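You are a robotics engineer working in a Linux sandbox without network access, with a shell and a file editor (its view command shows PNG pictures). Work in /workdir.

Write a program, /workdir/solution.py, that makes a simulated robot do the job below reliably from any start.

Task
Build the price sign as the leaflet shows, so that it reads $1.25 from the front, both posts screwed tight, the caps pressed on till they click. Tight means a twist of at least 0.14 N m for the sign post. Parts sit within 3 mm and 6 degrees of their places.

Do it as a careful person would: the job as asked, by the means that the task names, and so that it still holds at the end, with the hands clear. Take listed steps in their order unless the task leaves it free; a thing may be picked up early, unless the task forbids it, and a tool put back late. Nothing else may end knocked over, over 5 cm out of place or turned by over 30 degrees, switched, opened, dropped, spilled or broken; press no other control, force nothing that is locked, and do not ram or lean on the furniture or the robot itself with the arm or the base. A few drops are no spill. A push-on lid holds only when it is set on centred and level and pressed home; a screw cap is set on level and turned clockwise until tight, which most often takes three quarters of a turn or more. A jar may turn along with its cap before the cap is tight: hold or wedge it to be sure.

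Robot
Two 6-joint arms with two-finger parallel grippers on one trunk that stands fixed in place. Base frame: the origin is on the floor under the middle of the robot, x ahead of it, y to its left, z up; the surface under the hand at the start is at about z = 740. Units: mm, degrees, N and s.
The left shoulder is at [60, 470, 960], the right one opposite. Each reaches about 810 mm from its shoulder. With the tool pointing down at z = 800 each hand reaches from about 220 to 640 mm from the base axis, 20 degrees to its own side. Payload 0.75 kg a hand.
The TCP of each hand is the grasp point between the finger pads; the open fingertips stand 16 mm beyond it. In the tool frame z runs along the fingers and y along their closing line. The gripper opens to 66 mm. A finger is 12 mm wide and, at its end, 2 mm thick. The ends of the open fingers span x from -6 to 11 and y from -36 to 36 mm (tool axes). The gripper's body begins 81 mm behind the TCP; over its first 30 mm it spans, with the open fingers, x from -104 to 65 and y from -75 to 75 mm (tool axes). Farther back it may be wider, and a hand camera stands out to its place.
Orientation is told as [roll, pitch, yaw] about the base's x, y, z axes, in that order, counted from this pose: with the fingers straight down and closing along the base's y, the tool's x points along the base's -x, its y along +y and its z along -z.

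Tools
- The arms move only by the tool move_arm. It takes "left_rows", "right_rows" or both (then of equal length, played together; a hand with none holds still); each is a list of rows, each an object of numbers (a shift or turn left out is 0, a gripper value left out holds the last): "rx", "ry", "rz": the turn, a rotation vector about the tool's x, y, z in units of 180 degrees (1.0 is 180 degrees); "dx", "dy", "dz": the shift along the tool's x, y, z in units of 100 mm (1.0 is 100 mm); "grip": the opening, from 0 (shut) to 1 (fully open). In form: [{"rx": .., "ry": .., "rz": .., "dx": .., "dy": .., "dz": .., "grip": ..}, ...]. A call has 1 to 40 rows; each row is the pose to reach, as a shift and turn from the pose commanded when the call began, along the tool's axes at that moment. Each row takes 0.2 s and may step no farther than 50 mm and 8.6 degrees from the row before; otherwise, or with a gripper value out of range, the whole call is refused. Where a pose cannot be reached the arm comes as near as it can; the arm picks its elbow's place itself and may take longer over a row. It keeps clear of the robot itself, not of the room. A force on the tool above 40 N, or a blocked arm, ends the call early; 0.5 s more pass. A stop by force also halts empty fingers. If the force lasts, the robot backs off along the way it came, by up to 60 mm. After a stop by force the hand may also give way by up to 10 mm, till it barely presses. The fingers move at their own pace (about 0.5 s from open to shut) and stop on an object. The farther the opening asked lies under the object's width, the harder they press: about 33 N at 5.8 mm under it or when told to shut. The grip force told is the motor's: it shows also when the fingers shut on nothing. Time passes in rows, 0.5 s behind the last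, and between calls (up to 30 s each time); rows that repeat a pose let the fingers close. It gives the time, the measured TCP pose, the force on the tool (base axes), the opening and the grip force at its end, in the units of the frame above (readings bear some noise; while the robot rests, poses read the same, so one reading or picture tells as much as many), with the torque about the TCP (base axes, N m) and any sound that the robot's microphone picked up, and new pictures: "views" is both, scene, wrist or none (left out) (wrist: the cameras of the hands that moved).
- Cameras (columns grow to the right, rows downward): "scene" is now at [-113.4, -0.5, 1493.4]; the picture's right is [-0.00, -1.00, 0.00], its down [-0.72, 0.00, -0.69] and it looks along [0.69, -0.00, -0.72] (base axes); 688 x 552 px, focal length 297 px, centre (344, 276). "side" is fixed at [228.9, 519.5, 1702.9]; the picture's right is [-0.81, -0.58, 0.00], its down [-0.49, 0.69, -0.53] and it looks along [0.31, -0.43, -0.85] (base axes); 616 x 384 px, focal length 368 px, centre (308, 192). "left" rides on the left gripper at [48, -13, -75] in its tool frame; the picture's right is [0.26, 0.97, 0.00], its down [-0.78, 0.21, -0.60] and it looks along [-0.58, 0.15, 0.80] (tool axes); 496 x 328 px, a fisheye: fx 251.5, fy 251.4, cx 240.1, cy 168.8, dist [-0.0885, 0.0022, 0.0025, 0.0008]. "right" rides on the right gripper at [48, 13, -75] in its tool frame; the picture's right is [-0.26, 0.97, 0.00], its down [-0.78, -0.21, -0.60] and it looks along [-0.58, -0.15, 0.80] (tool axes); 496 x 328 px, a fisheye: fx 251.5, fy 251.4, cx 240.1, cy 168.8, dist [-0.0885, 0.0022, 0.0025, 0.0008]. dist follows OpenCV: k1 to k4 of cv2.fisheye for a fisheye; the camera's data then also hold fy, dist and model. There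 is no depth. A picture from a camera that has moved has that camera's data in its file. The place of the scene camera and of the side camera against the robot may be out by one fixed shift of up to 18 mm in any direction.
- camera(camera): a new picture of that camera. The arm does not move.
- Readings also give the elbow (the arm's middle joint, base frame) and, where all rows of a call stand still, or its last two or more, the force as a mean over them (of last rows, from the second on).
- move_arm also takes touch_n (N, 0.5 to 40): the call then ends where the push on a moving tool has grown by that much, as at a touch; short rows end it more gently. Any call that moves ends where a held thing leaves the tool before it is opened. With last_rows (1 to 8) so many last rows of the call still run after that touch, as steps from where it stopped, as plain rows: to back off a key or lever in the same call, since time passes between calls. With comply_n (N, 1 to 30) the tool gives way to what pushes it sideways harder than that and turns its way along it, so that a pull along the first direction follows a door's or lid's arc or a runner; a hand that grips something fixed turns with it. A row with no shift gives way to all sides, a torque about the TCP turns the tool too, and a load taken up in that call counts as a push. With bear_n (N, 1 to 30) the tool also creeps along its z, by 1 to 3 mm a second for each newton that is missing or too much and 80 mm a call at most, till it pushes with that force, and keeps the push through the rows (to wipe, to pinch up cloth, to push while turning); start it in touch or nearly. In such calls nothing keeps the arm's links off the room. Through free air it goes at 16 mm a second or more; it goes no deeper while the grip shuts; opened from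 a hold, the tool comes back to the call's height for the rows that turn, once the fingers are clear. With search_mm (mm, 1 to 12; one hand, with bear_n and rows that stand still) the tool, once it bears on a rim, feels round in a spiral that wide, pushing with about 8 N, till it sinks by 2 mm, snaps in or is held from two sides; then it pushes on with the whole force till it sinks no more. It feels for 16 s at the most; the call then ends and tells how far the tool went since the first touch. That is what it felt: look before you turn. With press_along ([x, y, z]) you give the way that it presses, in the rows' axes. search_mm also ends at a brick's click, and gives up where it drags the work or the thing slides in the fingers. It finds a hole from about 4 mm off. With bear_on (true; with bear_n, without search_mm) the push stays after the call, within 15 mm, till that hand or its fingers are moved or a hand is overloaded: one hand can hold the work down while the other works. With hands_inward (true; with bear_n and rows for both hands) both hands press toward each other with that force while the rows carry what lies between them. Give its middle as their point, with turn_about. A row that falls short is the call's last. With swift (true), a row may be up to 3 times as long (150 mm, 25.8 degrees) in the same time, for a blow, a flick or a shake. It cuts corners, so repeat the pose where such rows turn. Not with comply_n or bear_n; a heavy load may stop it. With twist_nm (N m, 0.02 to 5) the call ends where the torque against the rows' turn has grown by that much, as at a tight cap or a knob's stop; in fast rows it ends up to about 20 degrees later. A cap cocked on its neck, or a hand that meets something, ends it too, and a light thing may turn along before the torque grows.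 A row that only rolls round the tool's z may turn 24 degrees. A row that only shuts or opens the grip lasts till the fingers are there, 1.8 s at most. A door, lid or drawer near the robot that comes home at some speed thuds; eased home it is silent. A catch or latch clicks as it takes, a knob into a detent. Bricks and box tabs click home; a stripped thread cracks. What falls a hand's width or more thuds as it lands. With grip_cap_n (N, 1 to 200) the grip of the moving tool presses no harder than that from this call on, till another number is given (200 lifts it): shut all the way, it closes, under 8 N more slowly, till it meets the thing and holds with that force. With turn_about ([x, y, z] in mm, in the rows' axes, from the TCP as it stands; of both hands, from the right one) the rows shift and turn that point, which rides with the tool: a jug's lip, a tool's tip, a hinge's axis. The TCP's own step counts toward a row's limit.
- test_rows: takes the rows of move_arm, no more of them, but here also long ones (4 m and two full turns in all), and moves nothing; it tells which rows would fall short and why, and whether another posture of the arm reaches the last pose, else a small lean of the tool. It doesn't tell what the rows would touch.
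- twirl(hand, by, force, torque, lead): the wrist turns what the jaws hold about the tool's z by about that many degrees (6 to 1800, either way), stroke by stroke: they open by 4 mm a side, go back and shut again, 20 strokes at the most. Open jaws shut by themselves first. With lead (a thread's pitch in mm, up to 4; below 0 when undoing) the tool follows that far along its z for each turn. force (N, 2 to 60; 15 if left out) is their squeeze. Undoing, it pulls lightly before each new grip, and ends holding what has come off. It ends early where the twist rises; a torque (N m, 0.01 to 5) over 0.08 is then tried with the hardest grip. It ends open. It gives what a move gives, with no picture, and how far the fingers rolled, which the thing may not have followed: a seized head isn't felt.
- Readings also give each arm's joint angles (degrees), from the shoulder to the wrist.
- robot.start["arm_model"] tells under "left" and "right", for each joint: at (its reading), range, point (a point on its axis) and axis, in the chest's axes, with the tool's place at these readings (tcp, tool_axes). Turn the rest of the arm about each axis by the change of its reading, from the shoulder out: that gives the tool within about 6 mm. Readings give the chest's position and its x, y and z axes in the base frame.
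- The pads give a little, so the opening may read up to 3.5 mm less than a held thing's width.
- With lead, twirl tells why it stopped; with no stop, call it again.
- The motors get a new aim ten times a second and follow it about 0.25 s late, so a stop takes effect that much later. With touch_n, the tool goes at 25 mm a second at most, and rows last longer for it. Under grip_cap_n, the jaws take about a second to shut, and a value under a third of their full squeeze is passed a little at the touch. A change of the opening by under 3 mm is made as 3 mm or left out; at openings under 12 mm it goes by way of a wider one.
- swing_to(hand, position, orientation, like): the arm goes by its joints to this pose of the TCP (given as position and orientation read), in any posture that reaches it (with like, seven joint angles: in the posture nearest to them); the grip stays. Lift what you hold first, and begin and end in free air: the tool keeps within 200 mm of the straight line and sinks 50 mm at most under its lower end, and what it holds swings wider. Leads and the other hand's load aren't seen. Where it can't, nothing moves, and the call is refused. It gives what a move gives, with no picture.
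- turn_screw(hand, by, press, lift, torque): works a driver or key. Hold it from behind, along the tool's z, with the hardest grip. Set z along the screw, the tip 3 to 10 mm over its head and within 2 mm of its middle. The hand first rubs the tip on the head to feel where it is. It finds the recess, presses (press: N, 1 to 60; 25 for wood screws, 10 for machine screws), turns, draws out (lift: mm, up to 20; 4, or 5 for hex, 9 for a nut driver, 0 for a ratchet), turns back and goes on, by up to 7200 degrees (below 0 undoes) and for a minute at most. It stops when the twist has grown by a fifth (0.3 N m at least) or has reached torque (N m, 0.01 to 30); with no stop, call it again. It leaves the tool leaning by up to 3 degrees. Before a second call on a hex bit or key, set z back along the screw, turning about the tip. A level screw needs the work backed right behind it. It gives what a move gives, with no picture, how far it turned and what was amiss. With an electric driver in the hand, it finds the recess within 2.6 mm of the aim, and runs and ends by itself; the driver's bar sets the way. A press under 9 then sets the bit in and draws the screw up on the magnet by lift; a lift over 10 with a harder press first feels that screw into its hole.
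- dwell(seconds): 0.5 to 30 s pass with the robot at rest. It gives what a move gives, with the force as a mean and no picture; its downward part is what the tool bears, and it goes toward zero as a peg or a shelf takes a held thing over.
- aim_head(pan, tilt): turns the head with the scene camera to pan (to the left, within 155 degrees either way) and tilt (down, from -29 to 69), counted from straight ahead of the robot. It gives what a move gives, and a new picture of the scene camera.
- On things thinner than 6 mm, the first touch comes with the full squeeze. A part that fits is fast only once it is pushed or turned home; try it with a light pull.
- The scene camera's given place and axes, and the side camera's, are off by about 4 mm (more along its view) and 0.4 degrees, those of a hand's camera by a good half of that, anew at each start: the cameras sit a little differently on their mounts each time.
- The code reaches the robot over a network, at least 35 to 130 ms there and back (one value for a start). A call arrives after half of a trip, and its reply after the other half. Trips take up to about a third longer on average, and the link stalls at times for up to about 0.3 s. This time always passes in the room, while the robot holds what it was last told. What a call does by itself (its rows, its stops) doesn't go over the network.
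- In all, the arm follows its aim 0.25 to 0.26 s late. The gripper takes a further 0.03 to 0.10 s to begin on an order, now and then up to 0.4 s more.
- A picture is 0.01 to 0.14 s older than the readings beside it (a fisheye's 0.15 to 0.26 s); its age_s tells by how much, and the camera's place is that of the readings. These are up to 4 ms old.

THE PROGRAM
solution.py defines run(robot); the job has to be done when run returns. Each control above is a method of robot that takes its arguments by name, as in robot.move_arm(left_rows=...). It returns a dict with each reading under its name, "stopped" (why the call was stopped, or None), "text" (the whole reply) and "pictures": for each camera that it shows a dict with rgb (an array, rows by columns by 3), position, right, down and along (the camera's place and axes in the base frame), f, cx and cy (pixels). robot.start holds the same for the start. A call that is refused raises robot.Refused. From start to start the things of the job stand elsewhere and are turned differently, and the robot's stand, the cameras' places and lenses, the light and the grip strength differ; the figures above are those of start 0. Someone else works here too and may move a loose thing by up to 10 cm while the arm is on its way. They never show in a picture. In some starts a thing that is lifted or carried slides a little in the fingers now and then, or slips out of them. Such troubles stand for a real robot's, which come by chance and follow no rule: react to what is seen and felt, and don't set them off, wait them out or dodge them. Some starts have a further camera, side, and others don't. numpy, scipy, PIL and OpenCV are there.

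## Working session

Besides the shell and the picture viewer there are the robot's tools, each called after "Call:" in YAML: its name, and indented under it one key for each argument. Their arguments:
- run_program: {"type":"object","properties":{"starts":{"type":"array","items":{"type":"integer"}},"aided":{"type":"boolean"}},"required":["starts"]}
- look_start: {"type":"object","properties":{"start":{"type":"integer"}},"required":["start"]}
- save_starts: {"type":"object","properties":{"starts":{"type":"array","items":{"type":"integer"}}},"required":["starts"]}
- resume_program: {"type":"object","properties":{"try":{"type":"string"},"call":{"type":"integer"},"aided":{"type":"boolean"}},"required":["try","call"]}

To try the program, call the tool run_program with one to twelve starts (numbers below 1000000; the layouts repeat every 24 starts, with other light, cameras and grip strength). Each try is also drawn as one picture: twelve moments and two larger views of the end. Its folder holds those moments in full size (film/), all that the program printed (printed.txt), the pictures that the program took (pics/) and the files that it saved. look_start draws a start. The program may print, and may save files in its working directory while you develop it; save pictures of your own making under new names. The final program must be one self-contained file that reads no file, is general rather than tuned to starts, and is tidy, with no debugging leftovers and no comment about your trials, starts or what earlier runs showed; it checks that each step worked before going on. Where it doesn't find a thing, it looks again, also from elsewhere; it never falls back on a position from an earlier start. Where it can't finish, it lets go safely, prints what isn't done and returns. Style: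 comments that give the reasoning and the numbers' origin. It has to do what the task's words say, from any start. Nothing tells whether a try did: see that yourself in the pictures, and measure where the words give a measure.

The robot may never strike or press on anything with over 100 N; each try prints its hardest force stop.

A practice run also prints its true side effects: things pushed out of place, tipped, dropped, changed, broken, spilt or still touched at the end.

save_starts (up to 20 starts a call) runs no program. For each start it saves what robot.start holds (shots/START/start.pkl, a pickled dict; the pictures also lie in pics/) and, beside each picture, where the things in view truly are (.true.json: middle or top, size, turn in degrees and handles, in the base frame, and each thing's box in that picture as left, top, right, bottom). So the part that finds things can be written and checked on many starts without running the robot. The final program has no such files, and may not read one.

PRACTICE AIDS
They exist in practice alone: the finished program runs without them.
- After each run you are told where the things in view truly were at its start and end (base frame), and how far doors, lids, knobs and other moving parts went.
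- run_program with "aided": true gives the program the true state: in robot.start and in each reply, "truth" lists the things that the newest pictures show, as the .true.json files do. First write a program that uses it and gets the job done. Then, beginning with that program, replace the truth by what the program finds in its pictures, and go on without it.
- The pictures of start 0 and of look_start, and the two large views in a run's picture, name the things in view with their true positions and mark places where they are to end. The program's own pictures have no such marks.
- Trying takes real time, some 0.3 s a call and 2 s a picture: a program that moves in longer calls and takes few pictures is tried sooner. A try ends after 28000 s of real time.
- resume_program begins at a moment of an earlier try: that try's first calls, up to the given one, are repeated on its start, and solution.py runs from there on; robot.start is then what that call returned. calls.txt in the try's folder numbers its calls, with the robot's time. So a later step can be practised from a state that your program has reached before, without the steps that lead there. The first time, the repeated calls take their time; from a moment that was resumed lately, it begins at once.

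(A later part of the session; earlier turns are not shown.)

```bash
cd /workdir && ls && ls src bak && wc -l src/*.py solution.py
```

```text
audit.py
bak
bundle.pkl
bundle.py
bundle2.py
capfit.pkl
caplooks.pkl
dead.py
dev.py
e1.py
e200.py
e201.py
e202.py
e203.py
e204.py
ed.py
ex1.py
ex2.py
ex3.py
ex4.py
ex5.py
ex6.py
ex7.py
ex8.py
ex9.py
exlib.py
faces.pkl
jb.py
lay.py
lg.py
m1.txt
m2.txt
mk.py
mock.py
mockall.sh
mounts.pkl
mv.py
mv13.pkl
mv16.pkl
pics
pulls.pkl
refine.py
rp.py
runs
seq
seq.py
shots
solution.py
src
st.py
start0
t1.py
t10.py
t100.py
t101.py
t102.py
t103.py
t104.py
t105.py
t106.py
t107.py
t11.py
t110.py
t111.py
t112.py
t113.py
t114.py
t115.sh
t116.py
t117.py
t118.py
t119.py
t12.py
t120.py
t13.py
t14.py
t15.py
t16.py
t17.py
t18.py
t19.py
t2.py
t20.py
t21.py
t22.py
t23.py
t24.py
t25.py
t26.py
t27.py
t28.py
t29.py
t3.py
t30.py
t31.py
t32.py
t33.py
t34.py
t35.py
t36.py
t37.py
t38.py
t39.py
t4.py
t40.py
t41.py
t42.py
t43.py
t44.py
t45.py
t46.py
t47.py
t48.py
t49.py
t5.py
t50.py
t51.py
t52.py
t53.py
t54.py
t55.py
t56.py
t6.py
t60.py
t61.py
t62.py
t63.py
t64.py
t65.py
t66.py
t67.py
t7.py
t70.py
t71.py
t72.py
t73.py
t74.py
t75.py
t76.py
t77.py
t78.py
t79.py
t8.py
t80.py
t81.py
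t82.py
t83.py
t84.py
t85.py
t86.py
t87.py
t88.py
t89.py
t9.py
t90.py
t91.py
t92.py
t93.py
t94.py
t95.py
t96.py
t97.py
t98.py
t99.py
tile.py
tj.py
v
views.pkl
zoom.py
bak:
ex_postdrop.py
ex_raildrop.py
final025.py
final032.py
src018
src020
src021
src022
src023
src024
src025
src027
src031
src033
src_fallen

src:
a_geom.py
b_shapes.py
c_view.py
d_hand.py
e_parts.py
explib.py
f_belief.py
g_arm.py
h_room.py
i_finding.py
j_handling.py
k_site.py
l_fitting.py
m_build.py
n_job.py
rec.py
   172 src/a_geom.py
   176 src/b_shapes.py
   193 src/c_view.py
    59 src/d_hand.py
    95 src/e_parts.py
    77 src/explib.py
   149 src/f_belief.py
   236 src/g_arm.py
   234 src/h_room.py
   389 src/i_finding.py
   329 src/j_handling.py
   225 src/k_site.py
   209 src/l_fitting.py
   276 src/m_build.py
    99 src/n_job.py
   144 src/rec.py
  2820 solution.py
  5882 total
```

```bash
cd /workdir && cat mk.py && cat bak/ex_raildrop.py && cat src/rec.py
```

```text
# mk.py 'dev_main args' [checkpoint.pkl]: development solution.py ;  mk.py final
import sys, base64, zlib
from dev import source
s = source()
if sys.argv[1] != 'final':
    s += open('/workdir/src/rec.py').read()
    if len(sys.argv) > 2:
        s += "RESUME = (%d, zlib.decompress(base64.b64decode(%r)))\n" % (int(sys.argv[2].split('/')[-1][:4]), base64.b64encode(zlib.compress(open(sys.argv[2], 'rb').read())))
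    s += open(sys.argv[1]).read() if sys.argv[1].endswith('.py') else 'run = dev_main(%s)\n' % sys.argv[1]
open('/workdir/solution.py', 'w').write(s); compile(s, 'solution.py', 'exec'); print(len(s))

_set_down0, DROP = Handling.set_down, {}
def set_down(self, arm, grip, place):
    if DROP.pop('armed', None):
        rng = DROP.setdefault('rng', np.random.default_rng(int(abs(self.robot.start['left_position'][0]) * 1000)))
        q = arm.aim(self.tool_for(arm, shifted(place, 25 * UP)))
        up = self.line(arm, shifted(arm.pose, rng.choice((1, 25, 50, 75)) * UP) @ pose(R=rot_y(rng.uniform(-8, 8)) @ rot_x(rng.uniform(-5, 5))))
        if up: self.follow(arm, up, 80)
        if rng.random() < 0.4:
            path = self.route(arm, q, True) or self.route(arm, q, False)
            if path and len(path) > 3: self.follow(arm, path[:len(path) // 3], 150)
        log('DROP at', arm.held.kind, arm.held.pose[:3, 3], arm.held.pose[:3, 2])
        self.grip(arm, 30); self.call('dwell', seconds=0.6); self.grip(arm, 0)
        r = self.robot.camera(camera='scene'); log('DROPPED', [(t['centre'], t['yaw'], t['tilt']) for t in r.get('truth') or [] if t['name'] == arm.held.kind])
        raise Stuck('dropped on purpose')
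    return _set_down0(self, arm, grip, place)
Handling.set_down = set_down
_steps0 = Job.steps
def steps(self):
    s = list(_steps0(self)); yield s[0]; yield s[1]
    def job(kind, i):
        if DROP.get('n') != i: DROP['n'], DROP['armed'] = i, True
        self.relocate(self.all(kind)[0], footprint(self.base))
    for i, kind in enumerate(('tile rail', 'grooved rail') * 3):
        yield 'drop %d of the %s' % (i, kind), functools.partial(job, kind, i)
Job.steps = steps
run = dev_main(limit=900, tries=5)
# ---- development only ----
import pickle, zlib, time, traceback, os, base64, sys, io
np.set_printoptions(precision=2, suppress=True, linewidth=220)
LOG = open('log.txt', 'w')
def log(*a):
    print(*a, file=LOG); LOG.flush()
class TimeUp(Exception): pass
class Recorder:
    def __init__(s, robot, n=0, limit=1e9):
        s._r = robot; s.start = robot.start; s.Refused = robot.Refused; s.n = n; s.clock = 0; s.truth = {}; s.limit = limit
        s.file = open('log.pk', 'wb'); s.keep('start', {}, robot.start)
    def keep(s, name, kw, r):
        r = dict(r)
        if r.get('pictures'): r['pictures'] = {k: dict(p, rgb=cv2.imencode('.png', np.asarray(p['rgb']), [cv2.IMWRITE_PNG_COMPRESSION, 1])[1]) for k, p in r['pictures'].items()}
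        pickle.dump((name, kw, r, s.n), s.file); s.file.flush()
    def note(s, tag, data): pickle.dump(('note', tag, data, s.n), s.file)
    def __getattr__(s, name):
        f = getattr(s._r, name)
        def g(**kw):
            if s.clock > s.limit: raise TimeUp()
            s.n += 1
            try: r = f(**kw)
            except s.Refused as e: log(f'  #{s.n} REFUSED {name}', str(e)[:300]); s.n -= REFUSED_NOT_COUNTED; raise
            s.keep(name, kw, r); s.clock = r.get('clock', s.clock)
            if name == 'camera':
                for t in r.get('truth') or []: s.truth[t['name'], round(t['centre'][0] / 8), round(t['centre'][1] / 8)] = (s.n, t)
            opts = {k: v for k, v in kw.items() if not k.endswith('_rows') and k not in ('like', 'position', 'orientation', 'seconds', 'camera')}
            known = ('clock', 'left_', 'right_', 'chest', 'head pan', 'truth', 'left joints allow', 'right joints allow', 'taken', 'stops so far')
            extra = ' / '.join(l for l in r['text'].split('\n') if not l.startswith(known))[:500]
            if r.get('stopped') or extra or (opts and name not in ('swing_to', 'aim_head')):
                h = kw.get('hand', 'left' if 'left_rows' in kw else 'right')
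                log(f'  #{s.n} t={s.clock} {name} {h} {opts} -> p{r.get(h + "_position")} F{r.get(h + "_contact_force")} T{r.get(h + "_torque")} w{r.get(h + "_grip_width")} |', extra)
            return r
        return g
REFUSED_NOT_COUNTED = 0
def dev_draw(view, outlines, scale=2, gamma=0.7):
    im = (255 * (view.rgb[..., ::-1] / 255) ** gamma).astype(np.uint8)
    im = cv2.resize(im, None, fx=scale, fy=scale, interpolation=cv2.INTER_CUBIC)
    for o, good in outlines:
        if not len(o.pixels): continue
        ok = (o.weights * (np.abs(o.offsets) < 1.0)).max(1) > 0.15
        for p, g in zip(o.pixels, ok):
            cv2.circle(im, tuple(np.round(((p + .5) * scale - .5) * 16).astype(int)), 11, ((0, 255, 0) if g else (255, 0, 255)) if good else (255, 255, 0), -1, cv2.LINE_AA, 4)
    return im[::-1, ::-1] if view.dist is not None else im
def dev_state(job):
    return dict(arms={h: (a.q.copy(), a.opening, a.pose.copy(), a.camera.pose.copy()) for h, a in job.arms.items()},
                bodies=[(b.kind, b.pose.copy(), b.lost, getattr(b.parent, 'hand', None) or (job.bodies.index(b.parent) if b.parent else None)) for b in job.bodies])
SHORT = {'tile rail': 'Trail', 'grooved rail': 'Grail', 'point tile': 'pt', 'header card': 'head', 'foot card': 'foot'}
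def dev_pickle(job):
    ids = {id(v): ('g', k) for k, v in globals().items() if isinstance(v, type) and v.__module__ == Body.__module__}
    ids.update({id(v): ('s', k) for k, v in SHAPES.items()}); ids[id(job.robot)] = ('r', 0); ids[id(job.views)] = ('v', 0)
    class P(pickle.Pickler):
        def persistent_id(self, o): return ids.get(id(o))
    reply = job.reply; job.reply = {k: v for k, v in reply.items() if k != 'pictures'}
    f = io.BytesIO(); P(f).dump(job); job.reply = reply
    return f.getvalue()
def dev_dump(job, tag):
    os.makedirs('ck', exist_ok=True); r = job.robot
    open(f'ck/{r.n:04d}_{"".join(c if c.isalnum() else "_" for c in tag)}.pkl', 'wb').write(dev_pickle(job))
def dev_load(robot, blob):
    class U(pickle.Unpickler):
        def persistent_load(self, k): return globals()[k[1]] if k[0] == 'g' else SHAPES[k[1]] if k[0] == 's' else robot if k[0] == 'r' else []
    return U(io.BytesIO(blob)).load()
def trace(cls, name, before=None, after=None):
    f = getattr(cls, name)
    def say(mark, self, g, *a, **k):
        try: log(f' {mark}{name} #{self.robot.n} t={self.robot.clock}', g(self, *a, **k))
        except Exception as e: log('trace failed', name, repr(e))
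    def g(self, *a, **k):
        if before: say('>', self, before, *a, **k)
        out = f(self, *a, **k)
        if after: say('<', self, after, out, *a, **k)
        return out
    setattr(cls, name, g)
def truth_of(R, part, far=30):
    c = carry(part.pose, (part.shape.low + part.shape.high) / 2); key = part.kind.split()[-1]
    ts = [(n, t) for n, t in R.robot.truth.values() if length(np.array(t['centre']) - c) < far and t['name'].endswith(key)]
    if not ts: return f'est {c.round(1)}'
    n, t = max(ts, key=lambda x: (x[0], -length(np.array(x[1]['centre']) - c)))
    return f"est {c.round(1)} true@{n} {t['centre']} yaw {t['yaw']} tilt {t['tilt']}"
def f2(v): return '[' + ' '.join('%.2f' % x for x in np.ravel(v)) + ']'
def dev_patch():
    study0, picture0, enter0 = Room.study, Room.picture, Fitting.enter
    def study(self, view, camera):
        t = time.process_time(); r = self.robot; name = getattr(camera.parent, 'hand', 'scene'); n = getattr(view, 'n', r.n)
        if KEEP_BELIEFS: r.note('before', (n, name, zlib.compress(dev_pickle(self), 1)))
        out = study0(self, view, camera)
        log(f'    look #{n} {name[0]}:', ', '.join(f'{SHORT.get(b.kind, b.kind)}{"*" * isinstance(b.parent, Arm)} {m.share:.2f}/{len(m.outline.pixels)} d{length(m.moved[:3]):.1f}' for b, m in out.items()))
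        os.makedirs('dbg', exist_ok=True); cv2.imwrite(f'dbg/{n:04d}_{name}.jpg', dev_draw(view, [(m.outline, m.share >= SEEN) for m in out.values()]))
        r.note('look', (n, name, dev_state(self)))
        return out
    def picture(self, arm):
        v = picture0(self, arm); v.n = self.robot.n; return v
    def enter(self, arm, seat, rim, depth, *a, **k):
        SEAT[:] = [seat]; log(f' >enter #{self.robot.n} t={self.robot.clock}', arm.hand, arm.held.kind, rim, depth)
        try: return enter0(self, arm, seat, rim, depth, *a, **k)
        finally: SEAT.clear()
    Room.study, Room.picture, Fitting.enter = study, picture, enter
    def wrap_it(f, name):
        def g(self, a, *x, **k):
            out = f(self, a, *x, **k)
            if SEAT and a.held: log(f'     {"nudge" if k.get("push") is not None else "slide" if name == "follow" else name} #{self.robot.n}', f2(SEAT[0].miss(a.held)), 'sd', f2(np.sqrt(np.diag(self.belief.doubt(a.held, SEAT[0].parent)))[:3]) if name == 'check_hold' else '', 'F', self.reply[a.hand + '_contact_force'], 'w', a.opening)
            return out
        return g
    for name, cls in (('follow', Rig), ('check_hold', Handling)): setattr(cls, name, wrap_it(getattr(cls, name), name))
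    trace(Siting, 'pull', lambda R, b, st, sp: (int(sp[0, 0]), st[0], st[-1], len(st)), lambda R, o, b, st, sp: (o, state_of(b.pose)))
    trace(Finding, 'search', None, lambda R, o, b, v, c: (b.kind, o, truth_of(R, b) if o else ''))
    trace(Finding, 'peer', lambda R, p, *a: p)
    trace(Finding, 'read_tiles', None, lambda R, o, r: {k: (t.place[0, 3].round(), t.place[1, 3].round()) for k, t in o.items()})
    trace(Handling, 'take', lambda R, a, p, g: (a.hand, p.kind, g.point, g.yaw, g.pitch, truth_of(R, p)), lambda R, o, a, p, g: (a.opening, f2(gap(pose(), p.place @ g.place))))
    trace(Handling, 'set_down', lambda R, a, g, p: (a.hand, a.held.kind, state_of(p)))
    trace(Handling, 'clasp', None, lambda R, o, a, g, w: (w, a.opening, R.reply[a.hand + '_grasp_force']))
    trace(Building, 'roll', None, lambda R, o, a, to, **k: (round(to), a.q[5].round(1), o, a.pose[:3, 3], a.opening))
    trace(Building, 'foot_grip', None, lambda R, o, p, t: (o[0].hand, o[1].yaw, o[1].pitch, truth_of(R, p), dict((k.kind, round(v)) for k, v in R.turned.items() if k is p)))
    trace(Fitting, 'watch', None, lambda R, o, w, t, p: (R.other(w).pose[:3, 3] - p, R.other(w).pose[:3, 2]))
    trace(Fitting, 'is_home', None, lambda R, o, p, s: (p.kind, o, f2(s.miss(p)), truth_of(R, p)))
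    trace(Fitting, 'press', lambda R, a, f: (a.hand, f, a.pose[:3, 3], R.reply[a.hand + '_contact_force']), lambda R, o, a, f: (o, a.pose[:3, 3]))
    trace(Fitting, 'press_on', lambda R, p, x, f: (p.kind, x, f))
    trace(Rig, 'relax', lambda R, a: (a.hand, a.q, 'F', R.reply[a.hand + '_contact_force'], 'T', R.reply[a.hand + '_torque'], 'w', a.opening))
    trace(Rig, 'anchor', lambda R, a: (a.hand, a.q), lambda R, o, a: a.q)
    trace(Job, 'get_clear', lambda R: [(b.kind, b.pose[:3, 3].round()) for b in R.bodies if b.lost])
SEAT, KEEP_BELIEFS, RESUME = [], True, None
def dev_main(limit=1400, tries=3, skip=(), last=None):
    def run(robot):
        global TRIES, print
        TRIES = tries; dev_patch(); r = Recorder(robot, RESUME[0] if RESUME else 0, limit); report = []; say = print
        def print(*a, file=None):
            if file: return say(*a, file=file)
            e = sys.exc_info()[1]; where = ' '.join(f.name for f in traceback.extract_tb(e.__traceback__)[1:] if f.name != 'g') if e else ''
            log(f'!! #{r.n} t={r.clock}', *a, '@', where); report.append(' '.join(map(str, a))[:90])
        try:
            R = dev_load(r, RESUME[1]) if RESUME else Job(r)
            for i, (name, step) in enumerate(R.steps()):
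                if i < getattr(R, 'dev_step', 0) or any(s in name for s in skip): continue
                R.dev_step = i; dev_dump(R, name); log(f'== {name} #{r.n} t={r.clock} cpu={time.process_time():.0f}')
                if not R.attempt(name, step):
                    report.append('FAILED ' + name); log('FAILED', name)
                    if i < 4 or any(a.held for a in R.arms.values()): break
                if last and last in name: break
            log(f'== finish #{r.n} t={r.clock}'); R.finish()
            for b in R.bodies: log('   end', b.kind, f2(gap(R.base.pose, b.pose)), truth_of(R, b))
        except Exception as e: log(traceback.format_exc()); report.append('EXC ' + repr(e)[:100])
        say(f't={r.clock}', '; '.join(report))
    return run
```

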